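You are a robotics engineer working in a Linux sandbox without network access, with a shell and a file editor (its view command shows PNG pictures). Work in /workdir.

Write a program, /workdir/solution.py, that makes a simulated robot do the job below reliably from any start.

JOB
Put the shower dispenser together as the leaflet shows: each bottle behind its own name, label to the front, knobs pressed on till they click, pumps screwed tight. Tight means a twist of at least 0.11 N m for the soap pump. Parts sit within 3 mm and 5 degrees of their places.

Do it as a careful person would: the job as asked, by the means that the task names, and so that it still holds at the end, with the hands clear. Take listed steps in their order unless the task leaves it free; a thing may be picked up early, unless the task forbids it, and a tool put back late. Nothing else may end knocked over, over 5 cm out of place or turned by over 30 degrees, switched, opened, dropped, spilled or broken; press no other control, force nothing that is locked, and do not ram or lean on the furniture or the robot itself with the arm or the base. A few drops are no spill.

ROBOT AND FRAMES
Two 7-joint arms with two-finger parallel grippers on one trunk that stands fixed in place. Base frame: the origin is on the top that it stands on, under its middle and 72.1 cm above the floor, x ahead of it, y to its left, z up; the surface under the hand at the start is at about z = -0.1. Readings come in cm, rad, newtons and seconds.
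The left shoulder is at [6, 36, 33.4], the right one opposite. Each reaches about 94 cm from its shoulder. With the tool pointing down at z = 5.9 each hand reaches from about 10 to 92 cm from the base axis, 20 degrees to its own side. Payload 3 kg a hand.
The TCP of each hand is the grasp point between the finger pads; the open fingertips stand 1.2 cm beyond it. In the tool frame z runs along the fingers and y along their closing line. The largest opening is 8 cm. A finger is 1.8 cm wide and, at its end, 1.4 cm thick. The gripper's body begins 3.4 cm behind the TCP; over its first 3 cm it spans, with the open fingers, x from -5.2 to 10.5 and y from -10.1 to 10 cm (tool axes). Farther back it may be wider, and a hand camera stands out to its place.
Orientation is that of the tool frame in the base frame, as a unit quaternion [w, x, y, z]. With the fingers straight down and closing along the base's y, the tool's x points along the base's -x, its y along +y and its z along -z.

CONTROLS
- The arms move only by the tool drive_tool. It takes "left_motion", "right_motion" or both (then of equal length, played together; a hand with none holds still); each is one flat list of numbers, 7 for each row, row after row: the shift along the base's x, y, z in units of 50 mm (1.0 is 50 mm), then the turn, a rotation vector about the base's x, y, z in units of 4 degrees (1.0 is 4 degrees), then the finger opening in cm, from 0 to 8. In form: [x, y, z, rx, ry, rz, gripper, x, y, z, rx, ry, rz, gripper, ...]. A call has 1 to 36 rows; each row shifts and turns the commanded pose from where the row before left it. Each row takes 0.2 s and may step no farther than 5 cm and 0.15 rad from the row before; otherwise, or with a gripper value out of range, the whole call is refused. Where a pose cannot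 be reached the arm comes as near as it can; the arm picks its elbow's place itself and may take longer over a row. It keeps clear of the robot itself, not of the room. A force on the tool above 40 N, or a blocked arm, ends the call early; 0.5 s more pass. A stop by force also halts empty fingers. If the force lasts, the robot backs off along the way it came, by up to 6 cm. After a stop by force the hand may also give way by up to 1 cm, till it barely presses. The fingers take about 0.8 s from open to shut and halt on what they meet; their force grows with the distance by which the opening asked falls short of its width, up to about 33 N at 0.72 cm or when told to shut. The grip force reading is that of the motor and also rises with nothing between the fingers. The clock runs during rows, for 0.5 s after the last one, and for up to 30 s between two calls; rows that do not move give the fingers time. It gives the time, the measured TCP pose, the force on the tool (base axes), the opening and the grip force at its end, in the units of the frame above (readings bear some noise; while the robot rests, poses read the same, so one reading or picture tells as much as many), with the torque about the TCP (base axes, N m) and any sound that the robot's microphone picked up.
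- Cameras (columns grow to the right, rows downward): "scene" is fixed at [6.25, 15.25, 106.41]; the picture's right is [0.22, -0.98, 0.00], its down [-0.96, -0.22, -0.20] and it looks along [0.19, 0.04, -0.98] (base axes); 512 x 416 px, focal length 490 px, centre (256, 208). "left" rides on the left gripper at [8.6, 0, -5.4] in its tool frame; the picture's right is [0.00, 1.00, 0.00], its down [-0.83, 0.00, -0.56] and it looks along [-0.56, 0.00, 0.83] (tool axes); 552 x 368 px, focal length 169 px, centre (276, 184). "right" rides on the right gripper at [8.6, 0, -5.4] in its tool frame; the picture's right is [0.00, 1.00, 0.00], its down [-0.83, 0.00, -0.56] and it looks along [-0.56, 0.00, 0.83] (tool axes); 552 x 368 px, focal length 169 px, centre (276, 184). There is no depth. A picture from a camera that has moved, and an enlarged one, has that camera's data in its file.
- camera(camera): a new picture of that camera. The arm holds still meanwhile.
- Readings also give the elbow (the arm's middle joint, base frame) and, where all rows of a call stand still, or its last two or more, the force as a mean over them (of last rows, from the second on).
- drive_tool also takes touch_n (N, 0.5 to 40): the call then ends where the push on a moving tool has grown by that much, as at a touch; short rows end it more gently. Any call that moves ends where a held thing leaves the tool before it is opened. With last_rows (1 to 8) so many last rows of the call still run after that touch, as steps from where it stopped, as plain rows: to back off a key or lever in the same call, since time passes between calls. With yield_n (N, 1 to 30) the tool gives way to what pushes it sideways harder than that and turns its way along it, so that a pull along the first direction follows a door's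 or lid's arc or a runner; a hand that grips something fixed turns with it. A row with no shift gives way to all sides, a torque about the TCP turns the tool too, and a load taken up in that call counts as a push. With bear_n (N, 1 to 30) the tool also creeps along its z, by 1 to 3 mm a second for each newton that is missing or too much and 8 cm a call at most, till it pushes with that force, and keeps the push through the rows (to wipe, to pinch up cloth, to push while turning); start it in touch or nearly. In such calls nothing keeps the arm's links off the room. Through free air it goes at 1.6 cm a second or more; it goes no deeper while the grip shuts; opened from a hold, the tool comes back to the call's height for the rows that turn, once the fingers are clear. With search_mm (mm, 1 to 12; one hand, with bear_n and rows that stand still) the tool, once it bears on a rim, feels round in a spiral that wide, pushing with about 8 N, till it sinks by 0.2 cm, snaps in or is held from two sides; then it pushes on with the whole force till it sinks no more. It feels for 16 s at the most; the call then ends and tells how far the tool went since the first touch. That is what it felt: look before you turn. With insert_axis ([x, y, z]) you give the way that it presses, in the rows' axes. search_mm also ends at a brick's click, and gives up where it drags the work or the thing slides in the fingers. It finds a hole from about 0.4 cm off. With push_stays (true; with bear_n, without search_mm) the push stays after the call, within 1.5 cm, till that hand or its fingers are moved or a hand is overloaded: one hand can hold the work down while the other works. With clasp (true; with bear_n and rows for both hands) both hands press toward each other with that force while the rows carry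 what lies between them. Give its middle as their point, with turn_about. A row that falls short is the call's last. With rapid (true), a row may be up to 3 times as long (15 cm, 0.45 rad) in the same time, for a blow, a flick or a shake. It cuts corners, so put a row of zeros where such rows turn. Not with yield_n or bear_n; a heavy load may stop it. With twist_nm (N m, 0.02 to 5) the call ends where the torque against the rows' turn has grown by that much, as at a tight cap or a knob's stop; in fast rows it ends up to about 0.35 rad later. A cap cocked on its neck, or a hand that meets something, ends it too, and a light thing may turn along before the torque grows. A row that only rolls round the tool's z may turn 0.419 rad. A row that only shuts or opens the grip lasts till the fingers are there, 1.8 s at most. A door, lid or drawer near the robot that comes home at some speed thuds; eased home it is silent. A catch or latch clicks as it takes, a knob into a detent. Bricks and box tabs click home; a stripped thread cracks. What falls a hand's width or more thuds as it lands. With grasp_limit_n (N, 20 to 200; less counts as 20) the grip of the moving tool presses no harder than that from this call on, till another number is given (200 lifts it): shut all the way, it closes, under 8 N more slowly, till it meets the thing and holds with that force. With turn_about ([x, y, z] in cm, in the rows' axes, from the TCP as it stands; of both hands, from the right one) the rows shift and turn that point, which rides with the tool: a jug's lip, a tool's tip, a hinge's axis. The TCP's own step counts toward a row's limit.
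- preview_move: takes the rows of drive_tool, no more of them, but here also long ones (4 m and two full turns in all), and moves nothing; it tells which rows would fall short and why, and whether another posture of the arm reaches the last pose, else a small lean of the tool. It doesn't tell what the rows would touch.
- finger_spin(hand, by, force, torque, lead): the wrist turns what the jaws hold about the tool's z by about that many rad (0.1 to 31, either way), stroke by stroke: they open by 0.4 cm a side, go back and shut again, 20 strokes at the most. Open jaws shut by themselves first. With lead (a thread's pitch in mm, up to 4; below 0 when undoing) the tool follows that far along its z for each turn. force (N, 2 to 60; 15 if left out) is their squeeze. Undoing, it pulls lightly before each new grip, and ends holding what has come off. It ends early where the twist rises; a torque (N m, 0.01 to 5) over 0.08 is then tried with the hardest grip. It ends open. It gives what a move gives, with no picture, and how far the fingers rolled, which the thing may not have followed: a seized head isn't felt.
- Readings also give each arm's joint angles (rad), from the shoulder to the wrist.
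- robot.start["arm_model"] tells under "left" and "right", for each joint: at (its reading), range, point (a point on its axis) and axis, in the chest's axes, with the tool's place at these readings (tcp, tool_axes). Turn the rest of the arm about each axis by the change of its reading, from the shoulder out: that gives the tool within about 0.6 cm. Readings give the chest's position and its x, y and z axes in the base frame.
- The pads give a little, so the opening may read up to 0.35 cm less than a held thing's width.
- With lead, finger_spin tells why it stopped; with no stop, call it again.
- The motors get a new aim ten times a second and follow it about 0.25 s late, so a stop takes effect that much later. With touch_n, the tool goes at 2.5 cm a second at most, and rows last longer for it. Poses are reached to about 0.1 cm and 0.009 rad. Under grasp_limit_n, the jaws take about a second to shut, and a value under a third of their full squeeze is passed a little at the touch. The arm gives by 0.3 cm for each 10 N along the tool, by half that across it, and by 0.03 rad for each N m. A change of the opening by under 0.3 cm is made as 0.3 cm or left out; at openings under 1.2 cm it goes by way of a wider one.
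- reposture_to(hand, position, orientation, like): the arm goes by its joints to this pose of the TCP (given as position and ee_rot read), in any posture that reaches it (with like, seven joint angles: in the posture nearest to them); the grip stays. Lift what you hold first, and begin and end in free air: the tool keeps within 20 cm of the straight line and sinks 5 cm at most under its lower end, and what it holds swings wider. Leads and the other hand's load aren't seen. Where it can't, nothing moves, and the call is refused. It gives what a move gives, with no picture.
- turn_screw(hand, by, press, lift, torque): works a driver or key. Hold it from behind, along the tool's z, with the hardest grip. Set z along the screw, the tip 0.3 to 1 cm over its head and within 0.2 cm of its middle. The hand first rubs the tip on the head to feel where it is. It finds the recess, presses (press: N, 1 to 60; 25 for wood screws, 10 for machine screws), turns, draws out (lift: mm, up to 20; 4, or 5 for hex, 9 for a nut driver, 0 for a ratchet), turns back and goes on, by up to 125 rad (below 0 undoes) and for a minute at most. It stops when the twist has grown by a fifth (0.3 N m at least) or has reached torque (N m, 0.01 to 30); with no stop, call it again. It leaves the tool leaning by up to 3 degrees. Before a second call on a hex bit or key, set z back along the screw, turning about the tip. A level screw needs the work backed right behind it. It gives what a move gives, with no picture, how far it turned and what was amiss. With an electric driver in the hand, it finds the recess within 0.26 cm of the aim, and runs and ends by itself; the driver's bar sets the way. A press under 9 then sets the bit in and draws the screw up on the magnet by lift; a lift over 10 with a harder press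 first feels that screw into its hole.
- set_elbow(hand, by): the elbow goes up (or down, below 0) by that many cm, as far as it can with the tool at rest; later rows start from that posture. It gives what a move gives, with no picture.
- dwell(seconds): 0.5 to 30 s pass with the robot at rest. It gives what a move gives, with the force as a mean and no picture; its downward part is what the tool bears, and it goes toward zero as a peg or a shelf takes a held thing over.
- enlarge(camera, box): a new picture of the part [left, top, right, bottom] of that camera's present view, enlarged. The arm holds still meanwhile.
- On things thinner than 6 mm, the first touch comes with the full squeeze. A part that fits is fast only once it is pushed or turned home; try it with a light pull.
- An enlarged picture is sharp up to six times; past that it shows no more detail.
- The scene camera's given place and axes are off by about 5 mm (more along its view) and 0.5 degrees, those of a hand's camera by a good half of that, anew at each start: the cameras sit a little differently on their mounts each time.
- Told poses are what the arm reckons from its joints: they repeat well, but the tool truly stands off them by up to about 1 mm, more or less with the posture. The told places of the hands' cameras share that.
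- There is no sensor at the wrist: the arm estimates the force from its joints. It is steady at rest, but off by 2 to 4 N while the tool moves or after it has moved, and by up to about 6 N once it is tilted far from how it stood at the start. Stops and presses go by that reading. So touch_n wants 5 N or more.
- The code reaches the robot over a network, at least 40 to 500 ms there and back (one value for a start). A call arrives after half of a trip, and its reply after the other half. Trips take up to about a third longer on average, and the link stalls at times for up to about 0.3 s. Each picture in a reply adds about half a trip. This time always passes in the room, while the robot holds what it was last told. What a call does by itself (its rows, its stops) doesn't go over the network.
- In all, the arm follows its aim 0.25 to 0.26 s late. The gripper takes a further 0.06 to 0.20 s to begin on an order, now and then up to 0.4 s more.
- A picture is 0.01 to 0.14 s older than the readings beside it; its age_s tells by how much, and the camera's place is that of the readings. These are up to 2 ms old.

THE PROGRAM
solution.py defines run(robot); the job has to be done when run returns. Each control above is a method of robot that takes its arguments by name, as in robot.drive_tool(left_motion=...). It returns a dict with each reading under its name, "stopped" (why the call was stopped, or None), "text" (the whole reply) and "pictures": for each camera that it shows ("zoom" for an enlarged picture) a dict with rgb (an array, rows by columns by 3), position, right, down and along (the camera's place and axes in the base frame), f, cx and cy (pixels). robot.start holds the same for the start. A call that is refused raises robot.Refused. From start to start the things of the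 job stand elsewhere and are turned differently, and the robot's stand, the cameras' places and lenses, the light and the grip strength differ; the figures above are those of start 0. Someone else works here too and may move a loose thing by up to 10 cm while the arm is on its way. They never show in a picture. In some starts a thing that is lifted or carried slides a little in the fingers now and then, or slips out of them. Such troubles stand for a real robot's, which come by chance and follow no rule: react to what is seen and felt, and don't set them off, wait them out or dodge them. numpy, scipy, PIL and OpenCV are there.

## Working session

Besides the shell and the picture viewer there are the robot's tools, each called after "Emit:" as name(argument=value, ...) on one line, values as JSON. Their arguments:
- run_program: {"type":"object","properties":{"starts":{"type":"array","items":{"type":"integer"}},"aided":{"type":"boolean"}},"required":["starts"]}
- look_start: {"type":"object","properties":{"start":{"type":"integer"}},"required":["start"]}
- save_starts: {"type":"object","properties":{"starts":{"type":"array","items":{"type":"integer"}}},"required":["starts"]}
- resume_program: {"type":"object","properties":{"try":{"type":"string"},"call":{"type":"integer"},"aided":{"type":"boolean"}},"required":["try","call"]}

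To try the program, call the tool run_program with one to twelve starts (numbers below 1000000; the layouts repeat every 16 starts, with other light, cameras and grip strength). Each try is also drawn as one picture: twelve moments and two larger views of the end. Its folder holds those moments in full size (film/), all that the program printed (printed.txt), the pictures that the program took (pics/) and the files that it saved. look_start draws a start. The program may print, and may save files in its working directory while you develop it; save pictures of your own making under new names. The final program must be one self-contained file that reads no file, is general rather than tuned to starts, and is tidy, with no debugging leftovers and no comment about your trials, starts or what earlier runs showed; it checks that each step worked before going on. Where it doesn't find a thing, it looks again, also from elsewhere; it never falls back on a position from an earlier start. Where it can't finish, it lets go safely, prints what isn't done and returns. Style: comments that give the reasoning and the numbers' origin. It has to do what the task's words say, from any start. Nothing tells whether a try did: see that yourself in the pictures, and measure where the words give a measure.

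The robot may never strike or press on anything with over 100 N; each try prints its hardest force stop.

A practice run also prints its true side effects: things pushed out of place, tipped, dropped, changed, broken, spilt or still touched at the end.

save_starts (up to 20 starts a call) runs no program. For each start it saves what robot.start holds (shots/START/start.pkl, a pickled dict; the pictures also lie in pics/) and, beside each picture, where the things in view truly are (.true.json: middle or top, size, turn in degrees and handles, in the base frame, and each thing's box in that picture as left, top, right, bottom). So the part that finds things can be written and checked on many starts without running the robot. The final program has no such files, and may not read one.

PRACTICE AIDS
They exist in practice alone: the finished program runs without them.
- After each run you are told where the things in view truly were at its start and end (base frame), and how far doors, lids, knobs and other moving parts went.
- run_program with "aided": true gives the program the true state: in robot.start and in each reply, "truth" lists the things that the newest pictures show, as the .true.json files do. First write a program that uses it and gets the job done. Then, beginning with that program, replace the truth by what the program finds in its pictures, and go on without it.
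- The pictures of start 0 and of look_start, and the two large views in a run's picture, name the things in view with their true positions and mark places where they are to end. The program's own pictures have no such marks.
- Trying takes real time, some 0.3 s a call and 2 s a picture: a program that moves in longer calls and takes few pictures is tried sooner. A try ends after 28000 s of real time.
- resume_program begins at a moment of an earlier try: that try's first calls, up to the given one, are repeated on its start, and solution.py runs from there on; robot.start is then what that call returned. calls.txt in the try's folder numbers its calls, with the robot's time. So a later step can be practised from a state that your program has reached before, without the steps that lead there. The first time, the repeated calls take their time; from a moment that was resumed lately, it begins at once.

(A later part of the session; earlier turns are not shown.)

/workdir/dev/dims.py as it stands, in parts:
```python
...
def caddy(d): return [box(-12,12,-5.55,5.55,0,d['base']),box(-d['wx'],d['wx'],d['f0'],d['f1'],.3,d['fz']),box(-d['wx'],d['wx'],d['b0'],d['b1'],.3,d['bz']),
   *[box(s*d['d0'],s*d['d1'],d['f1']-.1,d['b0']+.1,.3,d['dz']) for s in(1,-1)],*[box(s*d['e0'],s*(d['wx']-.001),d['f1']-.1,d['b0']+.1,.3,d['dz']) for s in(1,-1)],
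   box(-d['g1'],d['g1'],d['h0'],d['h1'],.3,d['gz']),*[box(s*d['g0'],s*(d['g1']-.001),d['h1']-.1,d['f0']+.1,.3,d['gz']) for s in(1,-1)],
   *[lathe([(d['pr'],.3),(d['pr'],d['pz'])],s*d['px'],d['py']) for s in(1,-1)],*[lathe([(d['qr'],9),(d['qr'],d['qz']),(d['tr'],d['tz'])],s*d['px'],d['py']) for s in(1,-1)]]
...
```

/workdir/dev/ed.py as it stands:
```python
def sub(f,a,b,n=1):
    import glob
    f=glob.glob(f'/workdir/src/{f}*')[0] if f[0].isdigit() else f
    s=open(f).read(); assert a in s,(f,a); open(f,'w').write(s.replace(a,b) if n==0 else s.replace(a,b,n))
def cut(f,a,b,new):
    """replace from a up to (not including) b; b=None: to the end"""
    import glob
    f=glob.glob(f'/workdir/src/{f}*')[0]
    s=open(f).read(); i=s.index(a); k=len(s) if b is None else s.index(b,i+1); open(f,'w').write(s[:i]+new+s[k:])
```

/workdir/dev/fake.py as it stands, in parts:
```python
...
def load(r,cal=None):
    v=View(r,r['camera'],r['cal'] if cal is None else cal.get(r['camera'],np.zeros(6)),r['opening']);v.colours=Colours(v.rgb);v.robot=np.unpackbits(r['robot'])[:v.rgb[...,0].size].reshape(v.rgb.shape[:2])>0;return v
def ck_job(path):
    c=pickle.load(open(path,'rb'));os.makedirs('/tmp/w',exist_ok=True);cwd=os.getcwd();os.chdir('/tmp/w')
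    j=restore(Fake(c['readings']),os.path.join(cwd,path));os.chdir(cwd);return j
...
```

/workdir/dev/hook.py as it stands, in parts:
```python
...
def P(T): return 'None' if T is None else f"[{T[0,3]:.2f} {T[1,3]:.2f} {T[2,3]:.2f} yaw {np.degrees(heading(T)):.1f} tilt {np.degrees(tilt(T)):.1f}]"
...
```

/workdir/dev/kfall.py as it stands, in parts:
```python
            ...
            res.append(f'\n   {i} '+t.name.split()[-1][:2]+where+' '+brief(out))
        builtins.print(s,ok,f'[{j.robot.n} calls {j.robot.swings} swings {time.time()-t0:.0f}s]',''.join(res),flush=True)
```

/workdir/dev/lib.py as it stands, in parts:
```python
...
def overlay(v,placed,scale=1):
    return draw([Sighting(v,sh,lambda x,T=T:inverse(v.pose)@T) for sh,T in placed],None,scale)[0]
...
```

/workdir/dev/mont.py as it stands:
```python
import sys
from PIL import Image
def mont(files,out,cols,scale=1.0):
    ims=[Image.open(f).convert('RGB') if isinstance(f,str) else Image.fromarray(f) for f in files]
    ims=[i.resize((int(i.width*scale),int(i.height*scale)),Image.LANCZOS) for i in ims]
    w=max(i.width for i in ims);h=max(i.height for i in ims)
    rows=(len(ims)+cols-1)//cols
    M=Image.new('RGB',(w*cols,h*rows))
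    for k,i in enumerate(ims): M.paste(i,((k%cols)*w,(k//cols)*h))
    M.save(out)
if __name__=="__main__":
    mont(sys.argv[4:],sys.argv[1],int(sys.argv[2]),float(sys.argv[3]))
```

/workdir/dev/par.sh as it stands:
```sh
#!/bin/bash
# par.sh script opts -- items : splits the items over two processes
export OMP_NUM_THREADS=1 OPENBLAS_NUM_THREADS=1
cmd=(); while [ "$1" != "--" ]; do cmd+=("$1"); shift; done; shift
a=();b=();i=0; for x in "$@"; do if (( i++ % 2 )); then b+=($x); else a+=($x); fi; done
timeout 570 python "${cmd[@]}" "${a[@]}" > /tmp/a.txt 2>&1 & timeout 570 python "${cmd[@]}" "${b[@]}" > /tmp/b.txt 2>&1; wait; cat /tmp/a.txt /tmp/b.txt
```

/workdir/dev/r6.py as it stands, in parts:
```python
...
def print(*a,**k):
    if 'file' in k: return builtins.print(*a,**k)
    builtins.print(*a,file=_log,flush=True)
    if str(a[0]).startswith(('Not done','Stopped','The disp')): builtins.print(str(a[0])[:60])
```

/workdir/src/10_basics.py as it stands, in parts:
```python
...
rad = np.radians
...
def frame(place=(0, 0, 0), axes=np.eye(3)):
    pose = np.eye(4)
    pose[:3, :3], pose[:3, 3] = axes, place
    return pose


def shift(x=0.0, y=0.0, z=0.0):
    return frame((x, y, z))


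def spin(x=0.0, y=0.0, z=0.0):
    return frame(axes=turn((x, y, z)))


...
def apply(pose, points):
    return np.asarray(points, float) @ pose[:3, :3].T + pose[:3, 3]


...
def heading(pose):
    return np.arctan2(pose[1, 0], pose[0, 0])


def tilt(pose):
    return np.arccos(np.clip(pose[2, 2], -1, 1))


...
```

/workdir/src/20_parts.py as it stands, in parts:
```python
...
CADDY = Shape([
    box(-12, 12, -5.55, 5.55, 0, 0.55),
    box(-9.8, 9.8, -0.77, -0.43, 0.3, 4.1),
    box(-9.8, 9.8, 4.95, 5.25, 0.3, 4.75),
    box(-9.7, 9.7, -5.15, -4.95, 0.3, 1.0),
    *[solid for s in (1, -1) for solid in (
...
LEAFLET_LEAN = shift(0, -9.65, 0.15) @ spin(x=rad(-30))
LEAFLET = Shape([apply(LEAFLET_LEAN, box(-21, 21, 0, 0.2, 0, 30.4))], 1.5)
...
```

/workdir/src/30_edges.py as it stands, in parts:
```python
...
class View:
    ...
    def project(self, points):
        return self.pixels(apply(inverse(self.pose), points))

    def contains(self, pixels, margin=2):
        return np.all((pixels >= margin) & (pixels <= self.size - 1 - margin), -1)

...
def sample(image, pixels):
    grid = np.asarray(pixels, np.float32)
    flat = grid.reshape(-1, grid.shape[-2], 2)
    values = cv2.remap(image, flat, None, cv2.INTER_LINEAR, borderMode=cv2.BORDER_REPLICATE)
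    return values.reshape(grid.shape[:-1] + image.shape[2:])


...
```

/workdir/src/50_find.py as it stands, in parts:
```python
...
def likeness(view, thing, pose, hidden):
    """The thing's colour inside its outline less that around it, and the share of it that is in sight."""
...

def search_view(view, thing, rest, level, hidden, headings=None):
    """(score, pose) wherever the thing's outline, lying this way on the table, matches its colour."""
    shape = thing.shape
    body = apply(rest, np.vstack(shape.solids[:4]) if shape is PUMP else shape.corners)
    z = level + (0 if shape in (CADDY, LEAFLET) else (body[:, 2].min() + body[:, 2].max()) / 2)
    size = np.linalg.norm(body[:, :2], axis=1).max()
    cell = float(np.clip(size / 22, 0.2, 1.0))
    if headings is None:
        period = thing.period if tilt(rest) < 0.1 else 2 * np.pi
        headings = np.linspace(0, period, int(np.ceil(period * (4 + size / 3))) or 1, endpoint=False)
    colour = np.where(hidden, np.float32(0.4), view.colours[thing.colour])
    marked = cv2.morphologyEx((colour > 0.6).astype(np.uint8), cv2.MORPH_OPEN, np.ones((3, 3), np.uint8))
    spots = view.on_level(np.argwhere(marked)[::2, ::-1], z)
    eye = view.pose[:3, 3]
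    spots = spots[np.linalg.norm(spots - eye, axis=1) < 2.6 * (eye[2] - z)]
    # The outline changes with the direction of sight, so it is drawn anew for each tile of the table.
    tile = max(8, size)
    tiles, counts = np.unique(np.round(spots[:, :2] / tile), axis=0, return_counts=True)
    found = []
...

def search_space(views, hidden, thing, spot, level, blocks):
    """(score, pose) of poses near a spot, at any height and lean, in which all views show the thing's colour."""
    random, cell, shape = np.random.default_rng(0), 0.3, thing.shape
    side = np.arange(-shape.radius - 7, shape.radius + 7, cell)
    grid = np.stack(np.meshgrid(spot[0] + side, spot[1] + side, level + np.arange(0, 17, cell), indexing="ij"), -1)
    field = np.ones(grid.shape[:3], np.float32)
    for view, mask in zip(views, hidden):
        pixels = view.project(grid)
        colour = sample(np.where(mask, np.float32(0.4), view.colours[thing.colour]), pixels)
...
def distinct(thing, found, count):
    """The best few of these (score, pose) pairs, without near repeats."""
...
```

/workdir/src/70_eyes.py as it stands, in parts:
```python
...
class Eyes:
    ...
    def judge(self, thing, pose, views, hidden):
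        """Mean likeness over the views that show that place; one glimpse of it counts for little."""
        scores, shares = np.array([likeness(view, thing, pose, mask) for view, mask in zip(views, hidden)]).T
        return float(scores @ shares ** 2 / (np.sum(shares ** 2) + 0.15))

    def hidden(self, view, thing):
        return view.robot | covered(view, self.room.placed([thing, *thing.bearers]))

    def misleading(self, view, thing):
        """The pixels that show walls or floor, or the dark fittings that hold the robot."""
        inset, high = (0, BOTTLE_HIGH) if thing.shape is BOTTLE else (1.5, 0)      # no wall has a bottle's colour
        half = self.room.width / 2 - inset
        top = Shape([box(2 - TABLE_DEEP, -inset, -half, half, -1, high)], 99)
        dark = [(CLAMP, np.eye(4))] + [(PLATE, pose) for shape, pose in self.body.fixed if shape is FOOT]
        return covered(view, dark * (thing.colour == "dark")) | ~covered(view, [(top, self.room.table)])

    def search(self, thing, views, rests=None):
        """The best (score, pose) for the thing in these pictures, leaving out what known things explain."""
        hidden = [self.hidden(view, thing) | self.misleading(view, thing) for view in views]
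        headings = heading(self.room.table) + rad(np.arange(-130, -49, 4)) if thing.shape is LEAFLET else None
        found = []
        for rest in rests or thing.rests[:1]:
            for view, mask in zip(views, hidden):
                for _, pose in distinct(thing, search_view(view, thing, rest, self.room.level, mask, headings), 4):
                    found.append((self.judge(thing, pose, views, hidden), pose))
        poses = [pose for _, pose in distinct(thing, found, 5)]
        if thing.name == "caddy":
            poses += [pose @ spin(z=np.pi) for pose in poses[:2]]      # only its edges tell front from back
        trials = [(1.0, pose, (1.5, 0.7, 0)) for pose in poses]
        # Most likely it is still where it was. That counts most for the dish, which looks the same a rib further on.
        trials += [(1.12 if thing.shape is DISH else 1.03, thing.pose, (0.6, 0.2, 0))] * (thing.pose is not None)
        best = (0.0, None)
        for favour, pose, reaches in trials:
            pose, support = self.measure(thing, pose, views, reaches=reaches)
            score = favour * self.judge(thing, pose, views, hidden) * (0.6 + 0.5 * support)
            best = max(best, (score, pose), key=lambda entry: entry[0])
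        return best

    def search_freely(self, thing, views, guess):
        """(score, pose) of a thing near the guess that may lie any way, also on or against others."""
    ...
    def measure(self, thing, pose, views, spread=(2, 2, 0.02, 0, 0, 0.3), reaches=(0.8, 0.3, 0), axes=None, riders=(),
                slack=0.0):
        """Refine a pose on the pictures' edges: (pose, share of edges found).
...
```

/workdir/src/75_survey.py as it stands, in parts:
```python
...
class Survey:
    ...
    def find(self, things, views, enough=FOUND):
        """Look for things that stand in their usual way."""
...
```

```bash
cd /workdir; for d in runs/039_* runs/041_* runs/044_* runs/045_* runs/047_*; do echo "$(basename $d) | $(grep -m1 '^find leaflet' $d/log.txt) | $(grep -m1 'TRUTH.*leaflet' $d/trace.txt | sed 's/ *TRUTH//')"; done
```

```text
039_start100 | find leaflet 0.37 [63.56 -32.34 0.00 yaw -95.5 tilt 0.0] |  leaflet [63.5, -32.3, 13.0] -95.0 0
039_start101 | find leaflet 0.7 [52.53 -14.68 -0.04 yaw -91.6 tilt 0.0] |  leaflet [52.8, -14.6, 12.7] -92.0 0
039_start102 | find leaflet 0.66 [60.73 -15.60 -0.00 yaw -81.0 tilt 0.0] |  leaflet [60.9, -15.6, 12.5] -81.0 0
039_start103 | find leaflet 0.62 [58.25 -19.74 -0.01 yaw -96.3 tilt 0.0] |  leaflet [58.3, -19.9, 13.2] -97.0 0
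039_start104 | find leaflet 0.33 [61.83 -17.30 0.01 yaw -86.5 tilt 0.0] |  leaflet [61.7, -17.3, 13.2] -86.0 0
039_start105 | find leaflet 0.48 [43.64 4.93 -0.04 yaw -51.1 tilt 0.0] |  leaflet [44.0, 5.2, 12.4] -50.0 0
039_start106 | find leaflet 0.41 [62.10 -19.24 -0.00 yaw -95.8 tilt 0.0] |  leaflet [61.9, -19.2, 12.5] -96.0 0
039_start107 | find leaflet 0.56 [56.01 -23.38 0.00 yaw -93.0 tilt 0.0] |  leaflet [56.0, -23.5, 13.2] -93.0 0
039_start108 | find leaflet 0.36 [61.63 -14.98 0.00 yaw -99.4 tilt 0.0] |  leaflet [66.3, -13.4, 12.3] -87.0 0
039_start109 | find leaflet 0.64 [61.86 -29.76 -0.01 yaw -80.9 tilt 0.0] |  leaflet [62.1, -29.9, 12.5] -81.0 0
039_start110 | find leaflet 0.38 [60.34 -2.94 0.01 yaw -89.9 tilt 0.0] |  leaflet [60.3, -3.1, 13.1] -90.0 0
039_start111 | find leaflet 0.56 [66.05 -21.08 -0.01 yaw -83.1 tilt 0.0] |  leaflet [66.3, -21.1, 12.6] -83.0 0
041_start112 | find leaflet 0.39 [59.02 33.85 -0.01 yaw -84.5 tilt 0.0] |  leaflet [59.0, 33.9, 12.3] -85.0 0
041_start113 | find leaflet 0.44 [59.15 28.46 -0.01 yaw -89.2 tilt 0.0] |  leaflet [59.4, 28.4, 12.5] -89.0 0
041_start114 | find leaflet 0.36 [52.13 -26.49 0.00 yaw -78.3 tilt 0.0] |  leaflet [59.2, -25.0, 12.3] -84.0 0
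041_start115 | find leaflet 0.58 [63.15 -15.82 -0.00 yaw -80.0 tilt 0.0] |  leaflet [63.2, -15.7, 12.7] -80.0 0
041_start116 | find leaflet 0.68 [63.38 -32.32 -0.00 yaw -95.3 tilt 0.0] |  leaflet [63.5, -32.3, 12.5] -95.0 0
041_start117 | find leaflet 0.66 [52.54 -14.57 -0.02 yaw -92.0 tilt 0.0] |  leaflet [52.8, -14.6, 12.9] -92.0 0
041_start118 | find leaflet 0.66 [60.77 -15.49 -0.00 yaw -80.5 tilt 0.0] |  leaflet [60.9, -15.6, 12.7] -81.0 0
041_start119 | find leaflet 0.6 [58.25 -19.86 -0.01 yaw -97.1 tilt 0.0] |  leaflet [58.3, -19.9, 12.3] -97.0 0
041_start120 | find leaflet 0.42 [61.70 -17.13 0.00 yaw -86.1 tilt 0.0] |  leaflet [61.7, -17.3, 13.1] -86.0 0
041_start121 | find leaflet 0.46 [41.59 0.96 -0.01 yaw -52.8 tilt 0.0] |  leaflet [44.0, 5.2, 12.7] -50.0 0
041_start124 | find leaflet 0.56 [66.54 -13.31 0.00 yaw -87.0 tilt 0.0] |  leaflet [66.3, -13.4, 13.1] -87.0 0
041_start127 | find leaflet 0.61 [65.97 -21.04 -0.01 yaw -83.0 tilt 0.0] |  leaflet [66.3, -21.1, 12.4] -83.0 0
044_start1010 | find leaflet 0.44 [55.86 -25.73 -0.01 yaw -90.5 tilt 0.0] |  leaflet [59.2, -25.0, 13.2] -84.0 0
044_start1012 | find leaflet 0.34 [61.46 -30.25 0.00 yaw -87.9 tilt 0.0] |  leaflet [63.5, -32.3, 12.8] -95.0 0
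044_start1014 | find leaflet 0.5 [60.81 -15.49 -0.02 yaw -80.6 tilt 0.0] |  leaflet [60.9, -15.6, 12.5] -81.0 0
044_start1015 | find leaflet 0.56 [58.43 -19.61 -0.00 yaw -96.9 tilt 0.0] |  leaflet [58.3, -19.9, 13.0] -97.0 0
044_start1016 | find leaflet 0.42 [61.75 -17.11 -0.00 yaw -86.4 tilt 0.0] |  leaflet [61.7, -17.3, 12.7] -86.0 0
044_start1022 | find leaflet 0.51 [60.24 -3.20 0.00 yaw -90.1 tilt 0.0] |  leaflet [60.3, -3.1, 13.1] -90.0 0
045_start200 | find leaflet 0.59 [61.64 -17.19 -0.01 yaw -86.7 tilt 0.0] |  leaflet [61.7, -17.3, 12.4] -86.0 0
045_start201 | find leaflet 0.67 [43.75 4.93 -0.03 yaw -50.5 tilt 0.0] |  leaflet [44.0, 5.2, 12.9] -50.0 0
045_start202 | find leaflet 0.52 [61.99 -19.25 0.00 yaw -95.7 tilt 0.0] |  leaflet [61.9, -19.2, 13.0] -96.0 0
045_start203 | find leaflet 0.57 [55.80 -23.41 -0.05 yaw -93.0 tilt 0.0] |  leaflet [56.0, -23.5, 12.5] -93.0 0
045_start204 | find leaflet 0.55 [66.24 -13.36 -0.01 yaw -87.0 tilt 0.0] |  leaflet [66.3, -13.4, 12.9] -87.0 0
045_start205 | find leaflet 0.6 [62.03 -29.70 -0.02 yaw -81.0 tilt 0.0] |  leaflet [62.1, -29.9, 12.7] -81.0 0
045_start206 | find leaflet 0.4 [60.13 -3.03 0.00 yaw -89.9 tilt 0.0] |  leaflet [60.3, -3.1, 12.9] -90.0 0
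045_start207 | find leaflet 0.52 [65.97 -21.11 -0.01 yaw -82.9 tilt 0.0] |  leaflet [66.3, -21.1, 12.5] -83.0 0
047_start208 | find leaflet 0.57 [58.96 33.86 -0.01 yaw -84.3 tilt 0.0] |  leaflet [59.0, 33.9, 12.3] -85.0 0
047_start209 | find leaflet 0.56 [58.98 28.28 -0.01 yaw -89.2 tilt 0.0] |  leaflet [59.4, 28.4, 12.3] -89.0 0
047_start210 | find leaflet 0.34 [52.17 -26.82 -0.00 yaw -79.5 tilt 0.0] |  leaflet [59.2, -25.0, 12.6] -84.0 0
047_start211 | find leaflet 0.27 [60.00 -21.38 -0.00 yaw -93.4 tilt 0.0] |  leaflet [63.2, -15.7, 12.3] -80.0 0
047_start212 | find leaflet 0.58 [63.80 -32.56 0.02 yaw -95.2 tilt 0.0] |  leaflet [63.5, -32.3, 13.3] -95.0 0
047_start213 | find leaflet 0.54 [53.01 -14.48 0.01 yaw -91.9 tilt 0.0] |  leaflet [52.8, -14.6, 13.2] -92.0 0
047_start217 | find leaflet 0.65 [43.82 5.14 -0.03 yaw -50.5 tilt 0.0] |  leaflet [44.0, 5.2, 12.9] -50.0 0
047_start218 | find leaflet 0.55 [61.79 -19.08 -0.01 yaw -95.8 tilt 0.0] |  leaflet [61.9, -19.2, 12.6] -96.0 0
```

```bash
cd /workdir/dev; cat lib.py; cat > /tmp/lf.py <<'EOF'
from fake import *
import lib
d=sys.argv[1]
vs=[load(v) for v in pickle.load(open(f'../runs/{d}/survey.pkl','rb'))]
ims=[]
for v in vs:
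    a=cv2.resize(v.rgb[...,::-1],(414,276));m=cv2.resize((np.where(v.robot,.4,v.colours['print'])*255).astype(np.uint8),(414,276))
    ims.append(np.vstack([a,np.dstack([m]*3)]))
cv2.imwrite('/tmp/o.png',np.hstack(ims))
EOF
PYTHONPATH=$PYTHONPATH:. python /tmp/lf.py 041_start114
```

```text
import sys,glob,pickle,json,os,time
sys.path.insert(0,'/workdir/dev')
for _f in sorted(glob.glob('/workdir/src/*.py')): exec(compile(open(_f).read(),_f,'exec'))
exec(open('/workdir/dev/hook.py').read())
from mont import mont
np.set_printoptions(precision=3,suppress=True,linewidth=180)
def draw(ss,x,scale=1):
    ims={}
    for s in ss:
        im=ims.setdefault(id(s.view),cv2.resize(s.view.rgb,None,fx=scale,fy=scale));s.search(x,0)
        if len(s.points)==0: continue
        su=s.pull(s.moved(x),1.2)[1]
        for p,q in zip(s.start,su): cv2.circle(im,tuple((((p+.5)*scale-.5)*8).astype(int)),6,(0,255,0) if q>.4 else (0,80,255),-1,cv2.LINE_AA,3)
    return list(ims.values())
def overlay(v,placed,scale=1):
    return draw([Sighting(v,sh,lambda x,T=T:inverse(v.pose)@T) for sh,T in placed],None,scale)[0]
def shot(s):
    st=pickle.load(open(f'/workdir/shots/{s}/start.pkl','rb'));T={}
    for d in os.listdir('/workdir/shots'):
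      if int(d)%16==s%16:
        for c in ('scene','left','right'):
            for t in json.load(open(f'/workdir/shots/{d}/pics/000_{c}.true.json'))['things']: T[(t['name'],tuple(t['centre']))]=t
    return st,list(T.values())
```

View /tmp/o.png

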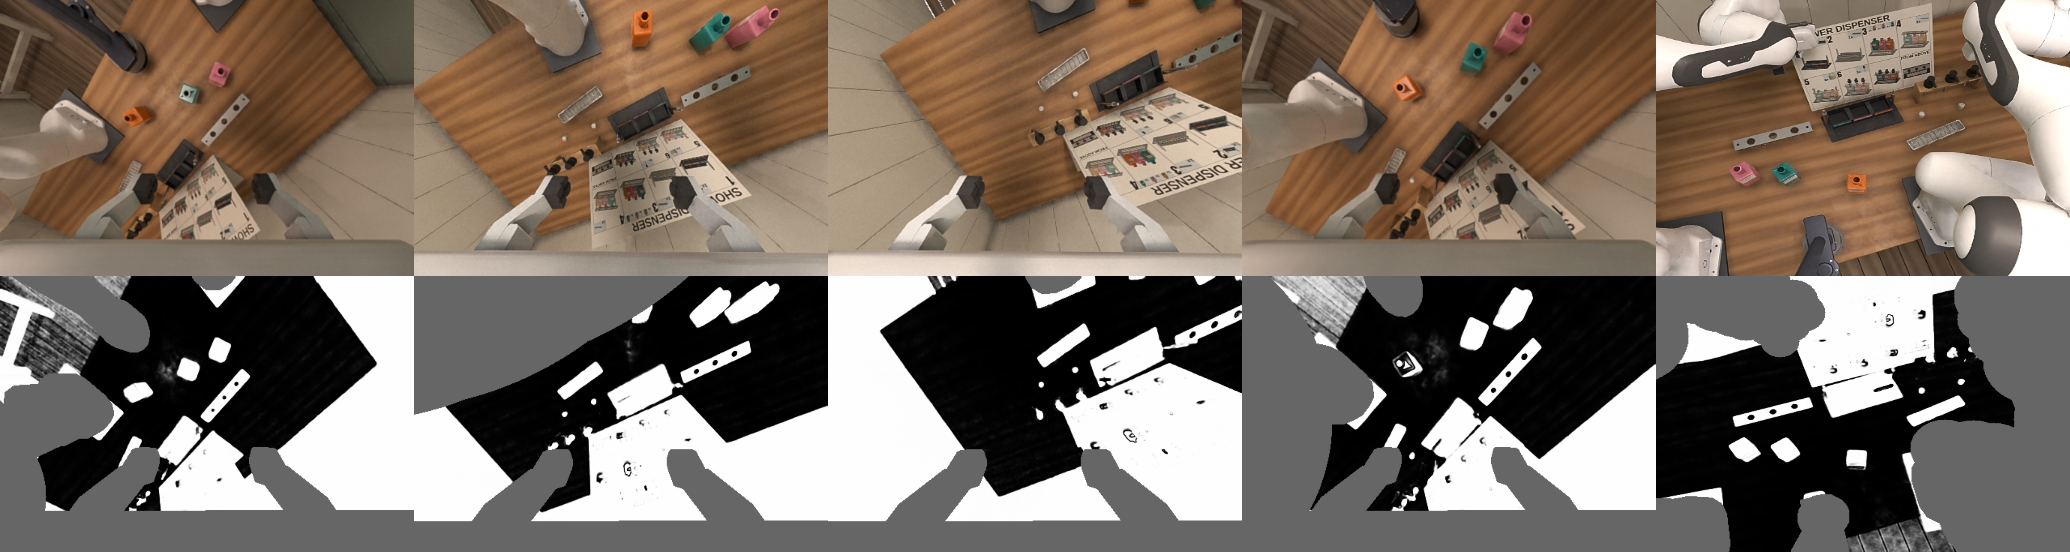

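```bash
cd /workdir/dev; cat > leafb.py <<'EOF'
"benchmark of finding the leaflet: python leafb.py variant runs"
from fake import *
import lib,re;lib.show=lambda *a:None;lib.print=lambda *a,**k:None
var=sys.argv[1]
for d in sys.argv[2:]:
    try: j=ck_job(f'{d}/ck_0.pkl')
    except Exception as e: continue
    m=[re.match(r'\s+TRUTH leaflet (\[.*\]) (\S+)',l) for l in open(d+'/trace.txt')];m=[x for x in m if x]
    if not m: continue
    t=np.array(eval(m[0][1]));yaw=float(m[0][2])
    vs=[load(v) for v in pickle.load(open(f'{d}/survey.pkl','rb'))]
    for th in j.kit.things: th.pose=None
    j.room.level=0;L=j.kit.leaflet;out=[]
    for v in vs:
        v.colours.maps['paper']=v.colours['print']*(1-v.colours['dark'])
        v.colours.maps['sheet']=cv2.morphologyEx(np.float32(v.colours['pale']),cv2.MORPH_CLOSE,np.ones((9,9),np.uint8))
    t0=time.time()
    for col in var.split(','):
        if col=='caddy': j.survey.find([j.kit.caddy],vs);continue
        if col=='reset': L.pose=j.kit.caddy.pose=None;continue
        L.colour=col;s,p=j.eyes.search(L,vs);L.pose=p
        out.append(f'{col} {s:.2f} {np.linalg.norm(p[:2,3]-t[:2]):.1f} {np.degrees(heading(p))-yaw:.0f}' if p is not None else f'{col} none')
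    builtins.print(d[8:],*out,f'{time.time()-t0:.0f}s',sep=' | ',flush=True)
EOF
./par.sh leafb.py paper,reset,pale,reset,print,caddy,print -- ../runs/039_start{100,104,108,110} ../runs/041_start{112,114,121} ../runs/044_start{1010,1012} ../runs/047_start{210,211,212}
```

```text
039_start100 | paper 0.35 0.1 -0 | pale 0.34 0.1 -0 | print 0.37 0.1 -0 | print 0.38 0.1 -0 | 11s
039_start108 | paper none | pale none | print 0.36 4.9 -12 | print 0.37 4.8 -13 | 11s
041_start112 | paper 0.40 0.2 1 | pale 0.36 0.1 0 | print 0.39 0.1 0 | print 0.43 0.1 1 | 12s
041_start121 | paper 0.38 0.4 -1 | pale 0.39 0.4 -1 | print 0.46 4.9 -3 | print 0.47 4.9 -3 | 12s
044_start1012 | paper 0.26 2.9 7 | pale 0.31 2.9 7 | print 0.34 2.9 7 | print 0.34 0.0 -0 | 10s
047_start211 | paper 0.25 5.6 -25 | pale 0.28 5.6 -25 | print 0.27 6.5 -13 | print 0.26 4.8 -12 | 10s
039_start104 | paper 0.27 0.1 -1 | pale 0.41 2.4 7 | print 0.33 0.1 -1 | print 0.41 3.0 -10 | 11s
039_start110 | paper 0.31 2.7 -12 | pale 0.35 4.1 6 | print 0.38 0.2 0 | print 0.40 0.2 0 | 11s
041_start114 | paper 0.57 0.4 -0 | pale 0.61 0.4 -0 | print 0.42 2.0 -0 | print 0.64 0.4 -0 | 10s
044_start1010 | paper 0.48 1.0 3 | pale 0.53 3.1 -8 | print 0.44 3.4 -7 | print 0.62 4.4 -1 | 10s
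047_start210 | paper 0.60 0.5 -0 | pale 0.66 0.5 -0 | print 0.63 0.5 -0 | print 0.72 0.5 -0 | 10s
047_start212 | paper 0.48 0.4 -0 | pale 0.54 0.4 -0 | print 0.58 0.4 -0 | print 0.60 0.4 -0 | 10s
```

```bash
cd /workdir/dev; python - <<'EOF'
s=open('leafb.py').read()
s=s.replace("        if col=='reset'","""        if col=='true':
            L.colour='print';p=shift(*t[:2])@spin(z=rad(yaw));hid=[j.eyes.hidden(v,L)|j.eyes.misleading(v,L) for v in vs]
            p2,su=j.eyes.measure(L,p,vs,reaches=(.7,0));out.append(f'true {j.eyes.judge(L,p,vs,hid):.2f} {j.eyes.judge(L,p2,vs,hid):.2f} sup {su:.2f} '+str([tuple(np.round(likeness(v,L,p2,h),2).tolist()) for v,h in zip(vs,hid)]));continue
        if col=='reset'""")
open('leafb.py','w').write(s)
EOF
./par.sh leafb.py true -- ../runs/039_start{100,104,108,110} ../runs/041_start{112,114,121} ../runs/044_start{1010,1012} ../runs/047_start{210,211,212}; PYTHONPATH=$PYTHONPATH:. python /tmp/lf.py 047_start211
```

```text
039_start100 | true 0.36 0.37 sup 0.83 [(0.49, 0.19), (0.87, 0.24), (0.82, 0.31), (0.78, 0.29), (0.2, 0.58)] | 0s
039_start108 | true 0.48 0.54 sup 0.84 [(0.51, 0.3), (0.88, 0.29), (0.65, 0.28), (0.88, 0.33), (0.59, 0.32)] | 0s
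041_start112 | true 0.40 0.40 sup 0.74 [(0.41, 0.28), (0.87, 0.31), (0.52, 0.27), (0.65, 0.36), (0.33, 0.62)] | 0s
041_start121 | true 0.39 0.44 sup 0.70 [(0.6, 0.13), (0.92, 0.51), (0.69, 0.5), (0.87, 0.38), (0.08, 0.72)] | 0s
044_start1012 | true 0.34 0.33 sup 0.83 [(0.88, 0.26), (0.79, 0.24), (0.81, 0.31), (0.84, 0.07), (0.1, 0.52)] | 0s
047_start211 | true 0.49 0.57 sup 0.78 [(0.76, 0.21), (0.91, 0.36), (0.77, 0.37), (0.67, 0.26), (0.72, 0.11)] | 0s
039_start104 | true 0.37 0.33 sup 0.79 [(0.5, 0.19), (0.77, 0.36), (0.42, 0.35), (0.8, 0.28), (0.05, 0.46)] | 0s
039_start110 | true 0.39 0.38 sup 0.80 [(0.88, 0.21), (0.75, 0.35), (0.61, 0.38), (0.82, 0.28), (0.2, 0.67)] | 0s
041_start114 | true 0.48 0.64 sup 0.71 [(0.64, 0.48), (0.88, 0.55), (0.73, 0.52), (0.75, 0.32), (0.6, 0.73)] | 0s
044_start1010 | true 0.41 0.47 sup 0.82 [(0.46, 0.11), (0.83, 0.48), (0.63, 0.48), (0.74, 0.41), (0.29, 0.74)] | 0s
047_start210 | true 0.52 0.67 sup 0.68 [(0.57, 0.11), (0.87, 0.54), (0.74, 0.52), (0.91, 0.41), (0.63, 0.67)] | 0s
047_start212 | true 0.70 0.58 sup 0.82 [(0.8, 0.28), (0.78, 0.37), (0.88, 0.36), (0.62, 0.3), (0.57, 0.55)] | 0s
```

View /tmp/o.png

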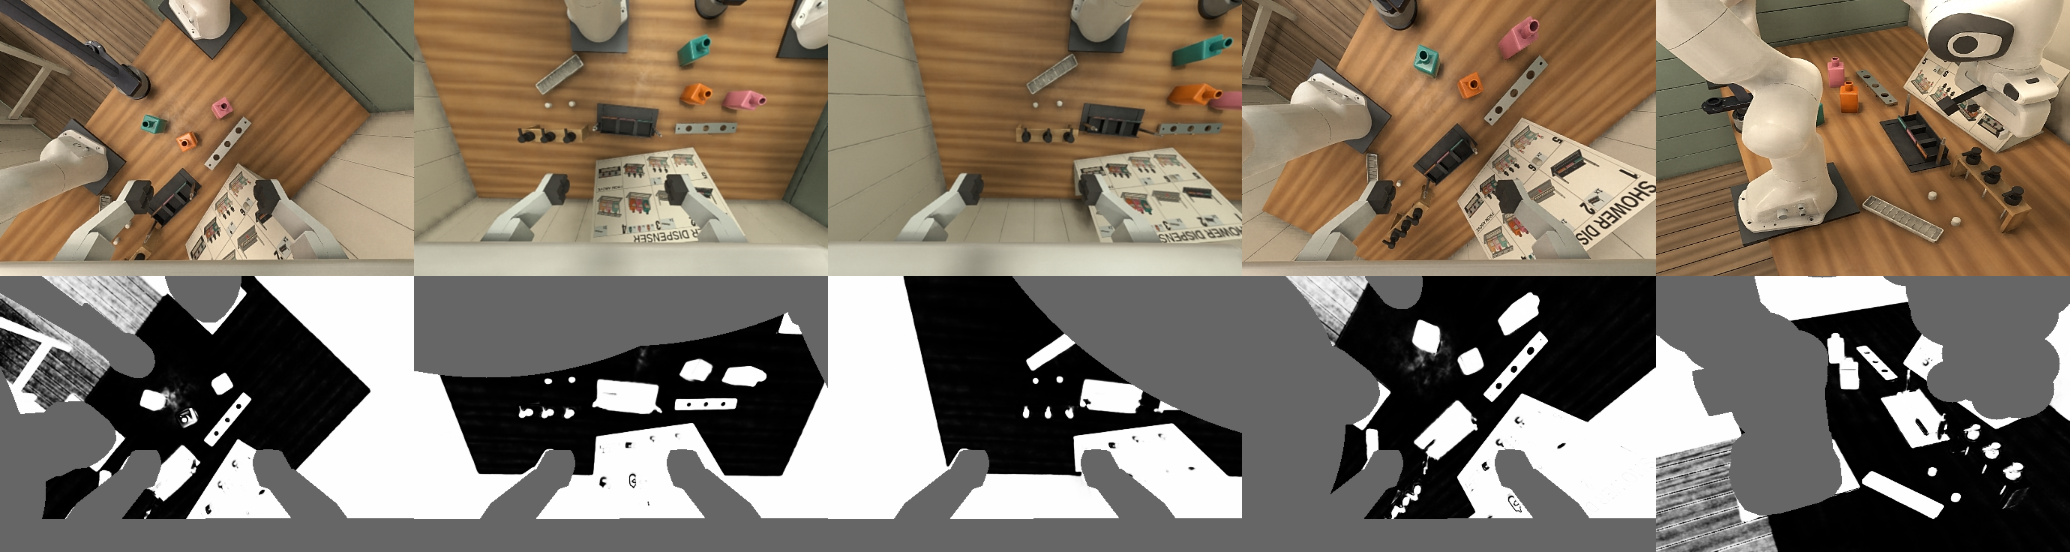

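```bash
cd /workdir/dev; cat ed.py; python - <<'EOF'
from ed import *
sub('50','def search_view(view, thing, rest, level, hidden, headings=None):','def search_view(view, thing, rest, level, hidden):')
sub('50','(0 if shape in (CADDY, LEAFLET) else','(0 if shape is CADDY else')
sub('50','''    if headings is None:
        period = thing.period if tilt(rest) < 0.1 else 2 * np.pi
        headings = np.linspace(0, period, int(np.ceil(period * (4 + size / 3))) or 1, endpoint=False)
''','''    period = thing.period if tilt(rest) < 0.1 else 2 * np.pi
    headings = np.linspace(0, period, int(np.ceil(period * (4 + size / 3))) or 1, endpoint=False)
''')
sub('50','''def search_space(views''','''def search_leaflet(views, hidden, room):
    """(score, pose) for each heading of the leaflet. Its top is as pale as the wall, so only its lower edges count."""
    edges = np.array([(x, 0, 0, 0, 0, 1) for x in np.linspace(-19, 19, 11)]
                     + [(21 * side, 0, z, -side, 0, 0) for side in (1, -1) for z in np.linspace(2, 17, 6)])
    pairs = np.vstack([edges[:, :3] + inward * edges[:, 3:] for inward in (1.2, -1.2)])
    colours = [np.where(mask, np.nan, view.colours["print"]) for view, mask in zip(views, hidden)]
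    spots, found = room.spots(1.5, 3.0), []
    for yaw in heading(room.table) + rad(np.arange(-130, -49, 2)):
        points, scores = spots[:, None] + apply(spin(z=yaw) @ LEAFLET_LEAN, pairs), 0.0
        for view, colour in zip(views, colours):
            pixels = view.project(points)
            inside, outside = np.hsplit(np.where(view.contains(pixels), sample(colour, pixels), np.nan), 2)
            scores += np.nansum(inside - outside, 1)
        found.append((scores.max(), frame(spots[scores.argmax()]) @ spin(z=yaw)))
    return found


def search_space(views''')
cut('70','        headings = heading(self.room.table) + rad','        poses = [pose for _, pose in distinct(thing, found, 5)]','''        if thing.shape is LEAFLET:
            found = search_leaflet(views, hidden, self.room)
        else:
            found = [(self.judge(thing, pose, views, hidden), pose)
                     for rest in rests or thing.rests[:1] for view, mask in zip(views, hidden)
                     for _, pose in distinct(thing, search_view(view, thing, rest, self.room.level, mask), 4)]
''')
EOF
grep -n "def search(" -A28 ../src/70_eyes.py; ./par.sh leafb.py print -- ../runs/039_start* ../runs/041_start* ../runs/044_start* ../runs/045_start* ../runs/047_start*
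```

```text
def sub(f,a,b,n=1):
    import glob
    f=glob.glob(f'/workdir/src/{f}*')[0] if f[0].isdigit() else f
    s=open(f).read(); assert a in s,(f,a); open(f,'w').write(s.replace(a,b) if n==0 else s.replace(a,b,n))
def cut(f,a,b,new):
    """replace from a up to (not including) b; b=None: to the end"""
    import glob
    f=glob.glob(f'/workdir/src/{f}*')[0]
    s=open(f).read(); i=s.index(a); k=len(s) if b is None else s.index(b,i+1); open(f,'w').write(s[:i]+new+s[k:])
139:    def search(self, thing, views, rests=None):
140-        """The best (score, pose) for the thing in these pictures, leaving out what known things explain."""
141-        hidden = [self.hidden(view, thing) | self.misleading(view, thing) for view in views]
142-        if thing.shape is LEAFLET:
143-            found = search_leaflet(views, hidden, self.room)
144-        else:
145-            found = [(self.judge(thing, pose, views, hidden), pose)
146-                     for rest in rests or thing.rests[:1] for view, mask in zip(views, hidden)
147-                     for _, pose in distinct(thing, search_view(view, thing, rest, self.room.level, mask), 4)]
148-        poses = [pose for _, pose in distinct(thing, found, 5)]
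149-        if thing.name == "caddy":
150-            poses += [pose @ spin(z=np.pi) for pose in poses[:2]]      # only its edges tell front from back
151-        trials = [(1.0, pose, (1.5, 0.7, 0)) for pose in poses]
152-        # Most likely it is still where it was. That counts most for the dish, which looks the same a rib further on.
153-        trials += [(1.12 if thing.shape is DISH else 1.03, thing.pose, (0.6, 0.2, 0))] * (thing.pose is not None)
154-        best = (0.0, None)
155-        for favour, pose, reaches in trials:
156-            pose, support = self.measure(thing, pose, views, reaches=reaches)
157-            score = favour * self.judge(thing, pose, views, hidden) * (0.6 + 0.5 * support)
158-            best = max(best, (score, pose), key=lambda entry: entry[0])
159-        return best
160-
161-    def search_freely(self, thing, views, guess):
162-        """(score, pose) of a thing near the guess that may lie any way, also on or against others."""
163-        room = self.room
164-        alike = [(other.shape, other.pose) for other in room.things if other is not thing and other.pose is not None
165-                 and (other.colour in (thing.colour, "print") or (other.shape is BOTTLE and thing.colour == "pale"))]
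166-        hidden = [view.robot | self.misleading(view, thing) | covered(view, alike)
167-                  | (covered(view, room.placed([thing])) & (view.colours[thing.colour] < 0.4)) for view in views]
039_start100 | print 0.37 0.1 -0 | 3s
039_start102 | print 0.66 0.2 0 | 3s
039_start104 | print 0.33 0.1 -1 | 3s
039_start106 | print 0.41 0.2 0 | 3s
039_start108 | print 0.55 0.2 0 | 3s
039_start110 | print 0.38 0.2 0 | 3s
041_start112 | print 0.39 0.1 0 | 3s
041_start114 | print 0.61 0.4 -0 | 2s
041_start116 | print 0.64 0.1 -0 | 2s
041_start118 | print 0.66 0.2 1 | 3s
041_start120 | print 0.42 0.2 -0 | 3s
041_start124 | print 0.56 0.3 0 | 2s
044_start1010 | print 0.47 0.2 0 | 2s
044_start1014 | print 0.50 0.1 0 | 2s
044_start1016 | print 0.42 0.2 -0 | 2s
045_start200 | print 0.62 0.7 -3 | 3s
045_start202 | print 0.52 0.1 0 | 2s
045_start204 | print 0.55 0.1 0 | 2s
045_start206 | print 0.40 0.2 0 | 2s
047_start208 | print 0.57 0.1 1 | 2s
047_start210 | print 0.63 0.5 -0 | 2s
047_start212 | print 0.58 0.4 -0 | 2s
047_start217 | print 0.65 0.2 -1 | 2s
039_start101 | print 0.70 0.3 0 | 3s
039_start103 | print 0.62 0.2 1 | 3s
039_start105 | print 0.48 0.5 -1 | 3s
039_start107 | print 0.56 0.1 0 | 3s
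039_start109 | print 0.64 0.3 0 | 2s
039_start111 | print 0.56 0.2 -0 | 3s
041_start113 | print 0.44 0.3 -0 | 3s
041_start115 | print 0.58 0.1 0 | 3s
041_start117 | print 0.66 0.3 0 | 3s
041_start119 | print 0.60 0.1 -0 | 2s
041_start121 | print 0.46 3.1 -9 | 3s
041_start127 | print 0.61 0.3 -0 | 2s
044_start1012 | print 0.34 0.1 -0 | 2s
044_start1015 | print 0.56 0.3 0 | 2s
044_start1022 | print 0.51 0.1 -0 | 2s
045_start201 | print 0.67 0.4 -1 | 2s
045_start203 | print 0.57 0.2 -0 | 2s
045_start205 | print 0.60 0.2 -0 | 3s
045_start207 | print 0.53 0.3 0 | 2s
047_start209 | print 0.56 0.4 -0 | 2s
047_start211 | print 0.57 0.2 0 | 2s
047_start213 | print 0.54 0.2 0 | 2s
047_start218 | print 0.55 0.2 0 | 2s
```

```bash
cd /workdir/dev; python - <<'EOF'
from ed import *
cut('50','def search_leaflet(','def search_space(','''def search_leaflet(views, hidden, room):
    """The best (score, pose) for the leaflet. Its top is as pale as the wall, so only its lower edges count."""
    # Points on these edges, each with the direction into the sheet.
    edges = np.array([(x, 0, 0, 0, 0, 1) for x in np.linspace(-19, 19, 11)]
                     + [(21 * side, 0, z, -side, 0, 0) for side in (1, -1) for z in np.linspace(2, 17, 6)])
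    pairs = np.vstack([edges[:, :3] + inward * edges[:, 3:] for inward in (1.2, -1.2)])
    colours = [np.where(mask, np.nan, view.colours["print"]) for view, mask in zip(views, hidden)]
    spots, found = room.spots(1.5, 3.0), []
    for yaw in heading(room.table) + rad(np.arange(-130, -49, 2)):
        points, scores = spots[:, None] + apply(spin(z=yaw) @ LEAFLET_LEAN, pairs), 0.0
        for view, colour in zip(views, colours):
            pixels = view.project(points)
            inside, outside = np.hsplit(np.where(view.contains(pixels), sample(colour, pixels), np.nan), 2)
            scores += np.nansum(inside - outside, 1) / len(edges) / len(views)
        found.append((scores.max(), frame(spots[scores.argmax()]) @ spin(z=yaw)))
    return max(found, key=lambda entry: entry[0])


''')
cut('70','        if thing.shape is LEAFLET:\n','        poses = [pose for _, pose in distinct(thing, found, 5)]','''        if thing.shape is LEAFLET:
            score, pose = search_leaflet(views, hidden, self.room)
            pose, support = self.measure(thing, pose, views, reaches=(1.5, 0.7, 0))
            return np.sqrt(max(score, 0)) * support, pose
        found = []
        for rest in rests or thing.rests[:1]:
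            for view, mask in zip(views, hidden):
                for _, pose in distinct(thing, search_view(view, thing, rest, self.room.level, mask), 4):
                    found.append((self.judge(thing, pose, views, hidden), pose))
''')
EOF
./par.sh leafb.py print -- ../runs/03[159]_start* ../runs/041_start* ../runs/044_start* ../runs/045_start* ../runs/047_start* | awk '{print $1,$4,$5,$6}' | paste - - - -
```

```text
031_start1 0.65 0.3 -0	031_start11 0.58 0.4 0	031_start16 0.62 0.3 1	031_start19 0.72 0.1 0
031_start5 0.77 0.1 0	031_start7 0.56 0.2 -0	035_start18 0.56 0.5 0	035_start24 0.65 0.3 -0
035_start29 0.69 0.1 -0	035_start36 0.62 0.3 -0	035_start38 0.69 0.1 0	035_start41 0.71 0.2 -0
039_start100 0.69 0.1 -0	039_start102 0.64 0.2 0	039_start104 0.61 0.1 -1	039_start106 0.72 0.2 0
039_start108 0.71 0.2 0	039_start110 0.72 0.2 0	041_start112 0.58 0.1 0	041_start114 0.59 0.4 -0
041_start116 0.64 0.1 -0	041_start118 0.69 0.2 1	041_start120 0.72 0.2 -0	041_start124 0.72 0.3 0
044_start1010 0.65 0.2 0	044_start1014 0.59 0.1 0	044_start1016 0.67 0.2 -0	045_start200 0.67 0.1 -1
045_start202 0.66 0.1 0	045_start204 0.65 0.1 0	045_start206 0.72 0.2 0	047_start208 0.52 0.1 1
047_start210 0.55 0.5 -0	047_start212 0.67 0.4 -0	047_start217 0.65 0.2 -1	031_start10 0.65 0.3 0
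031_start14 0.64 0.2 -0	031_start17 0.71 0.2 -0	031_start4 0.64 0.1 -0	031_start6 0.67 0.2 1
031_start9 0.64 0.2 -1	035_start23 0.70 0.2 0	035_start28 0.70 0.1 -0	035_start31 0.62 0.5 -0
035_start37 0.59 0.3 -0	035_start39 0.70 0.2 -0	035_start42 0.71 0.2 1	039_start101 0.57 0.3 0
039_start103 0.72 0.2 1	039_start105 0.52 0.4 -1	039_start107 0.64 0.1 -0	039_start109 0.63 0.3 0
039_start111 0.61 0.2 -0	041_start113 0.60 0.3 -0	041_start115 0.65 0.1 0	041_start117 0.74 0.3 0
041_start119 0.60 0.1 -0	041_start121 0.54 0.4 -1	041_start127 0.68 0.3 -0	044_start1012 0.62 0.1 -0
044_start1015 0.67 0.3 0	044_start1022 0.73 0.1 -0	045_start201 0.65 0.4 -1	045_start203 0.59 0.2 -0
045_start205 0.64 0.2 -0	045_start207 0.71 0.3 0	047_start209 0.57 0.4 -0	047_start211 0.64 0.2 0
047_start213 0.71 0.2 0	047_start218 0.58 0.1 0		
```

```bash
cd /workdir/dev; wc -l /tmp/ex.txt; ls ../runs/04[57]_*/ex_*.pkl | awk -F/ '{print $3}' | uniq -c | paste - - - -; ls /tmp/*.txt; cut -d/ -f3 /tmp/ex.txt | uniq -c | paste - - - - - -
```

```text
148 /tmp/ex.txt
      2 045_start200	     19 045_start201	      1 045_start202	    118 045_start203
      6 045_start204	     10 045_start205	     11 045_start206	      2 045_start207
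     21 047_start208	      5 047_start209	     24 047_start210	     23 047_start211
     19 047_start212	      3 047_start213	      7 047_start217	      5 047_start218
/tmp/a.txt
/tmp/b.txt
/tmp/ex.txt
/tmp/exb0.txt
/tmp/exb1.txt
/tmp/l.txt
      2 030_start7	      1 031_start10	      2 031_start11	      1 031_start14	      1 031_start4	      1 031_start7
     16 032_start0	      9 032_start12	      4 032_start3	      3 032_start4	     10 032_start8	      2 032_start9
      2 033_start20	      3 033_start22	      2 033_start25	      2 035_start24	      5 035_start28	      3 035_start39
      6 035_start42	      2 039_start103	      1 039_start104	      1 039_start105	      1 039_start108	      1 039_start109
      3 039_start111	      2 041_start112	      2 041_start116	      5 041_start117	      1 041_start124	      1 043_start1003
      2 043_start1005	      2 043_start1009	      2 043_start1010	      1 044_start1010	      5 044_start1012	      1 044_start1014
      1 044_start1016	     22 044_start1022	      6 032_start13	     11 032_start2		
```

```bash
cd /workdir/dev; (ls ../runs/045_start20[0124567]/ex_*.pkl | awk 'NR%2'; ls ../runs/047_start{208,210,212}/ex_*.pkl | awk 'NR%2'; ls ../runs/047_start{209,213,217,218}/ex_*.pkl) > /tmp/ex2.txt; wc -l /tmp/ex2.txt; ./par.sh exb.py -- $(cat /tmp/ex2.txt) > /tmp/n0.txt; sort /tmp/n0.txt | grep -v none | awk '$7<0.6 || $14!="OK"' | cut -c5-
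```

```text
78 /tmp/ex2.txt
start205 278 conditioner_bottle there 2 score 0.39 err 0.3 dt 66 tilt 50 MISS 3s
start205 458 conditioner_bottle there 2 score 0.35 err 0.7 dt 54 tilt 50 MISS 2s
start206 114 drip_dish there 0 score 0.56 err 0.1 dt 4 tilt 2 OK 3s
start206 530 second_pump there 0 score 0.61 err 3.4 dt 0 tilt 90 FALSE 3s
start206 627 second_pump there 0 score 0.59 err 3.4 dt 0 tilt 90 FALSE 3s
start206 717 second_pump there 1 score 0.61 err 3.5 dt 1 tilt 89 FALSE 3s
start206 761 second_pump there 0 score 0.62 err 3.3 dt 0 tilt 90 FALSE 3s
start206 872 second_pump there 1 score 0.65 err 9.8 dt 0 tilt 0 FALSE 3s
start208 1079 shampoo_bottle there 2 score 0.59 err 4.8 dt 91 tilt 73 FALSE 3s
start208 1262 shampoo_bottle there 2 score 0.27 err 5.5 dt 103 tilt 73 MISS 3s
start208 1417 shampoo_bottle there 2 score 0.32 err 7.8 dt 75 tilt 73 MISS 3s
start208 239 shampoo_bottle there 2 score 0.48 err 4.5 dt 83 tilt 73 FALSE 3s
start208 297 shampoo_bottle there 2 score 0.41 err 4.0 dt 79 tilt 73 MISS 3s
start208 455 shampoo_bottle there 2 score 0.37 err 3.8 dt 76 tilt 73 MISS 3s
start208 609 shampoo_bottle there 2 score 0.44 err 3.9 dt 79 tilt 73 MISS 3s
start208 686 shampoo_bottle there 2 score 0.45 err 4.3 dt 83 tilt 73 MISS 3s
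start208 844 shampoo_bottle there 2 score 0.43 err 3.9 dt 79 tilt 73 MISS 3s
start208 999 shampoo_bottle there 2 score 0.40 err 4.0 dt 78 tilt 73 MISS 3s
start209 153 drip_dish there 0 score 0.49 err 0.4 dt 0 tilt 8 OK 3s
start210 1262 conditioner_bottle there 1 score 0.36 err 0.1 dt 0 tilt 19 weak 2s
start210 1546 conditioner_bottle there 1 score 0.34 err 0.1 dt 0 tilt 19 weak 2s
start210 1734 conditioner_bottle there 1 score 0.36 err 2.5 dt 141 tilt 19 MISS 2s
start210 1920 conditioner_bottle there 1 score 0.34 err 0.1 dt 0 tilt 19 weak 2s
start210 2106 conditioner_bottle there 1 score 0.38 err 0.1 dt 1 tilt 19 weak 2s
start210 528 conditioner_bottle there 1 score 0.40 err 0.1 dt 0 tilt 19 weak 2s
start210 707 conditioner_bottle there 1 score 0.35 err 0.1 dt 0 tilt 19 weak 2s
start210 799 conditioner_bottle there 1 score 0.42 err 0.1 dt 0 tilt 19 weak 2s
start210 980 conditioner_bottle there 1 score 0.42 err 0.1 dt 1 tilt 19 weak 2s
start213 408 second_knob there 0 score 0.23 err 11.0 dt 59 tilt 0 MISS 1s
start217 379 body_wash_bottle there 3 score 0.48 err 4.8 dt 89 tilt 80 FALSE 2s
start218 170 shampoo_bottle there 0 score 0.66 err 2.8 dt 177 tilt 0 FALSE 2s
start218 395 conditioner_bottle there 0 score 0.81 err 3.5 dt 0 tilt 90 FALSE 3s
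```

```bash
cd /workdir/dev; cat > exv.py <<'EOF'
"view of search_freely on saved examinations: python exv.py run:n ..."
from fake import *
import lib,re;lib.show=lambda *a:None
rows=[]
for a in sys.argv[1:]:
    d,n=a.split(':');d=glob.glob(f'../runs/*{d}')[-1]
    j=ck_job(f'{d}/ck_x{n}.pkl');i,guess,vs=pickle.load(open(f'{d}/ex_{n}.pkl','rb'));vs=[load(v) for v in vs];part=j.kit.parts[i]
    s,pose=j.eyes.search_freely(part,vs,guess);builtins.print(a,s,P(pose))
    rows.append(np.hstack([overlay(v,[(part.shape,pose)]) for v in (vs*2)[:3]]))
cv2.imwrite('/tmp/o.png',np.vstack(rows)[...,::-1])
EOF
python exv.py 208:239 210:528 217:379 218:170 205:278 | grep -v trial
```

```text
208:239 0.47866828271831374 [41.54 35.43 8.12 yaw 77.7 tilt 156.1]
210:528 0.3987878952705091 [42.93 -20.25 2.35 yaw -80.7 tilt 19.4]
217:379 0.4821513994633043 [33.49 -17.86 8.71 yaw 37.9 tilt 169.1]
218:170 0.6602958606070406 [38.49 -14.18 9.18 yaw -156.5 tilt 177.4]
205:278 0.39032377234453697 [34.02 -16.30 8.14 yaw -169.3 tilt 115.5]
```

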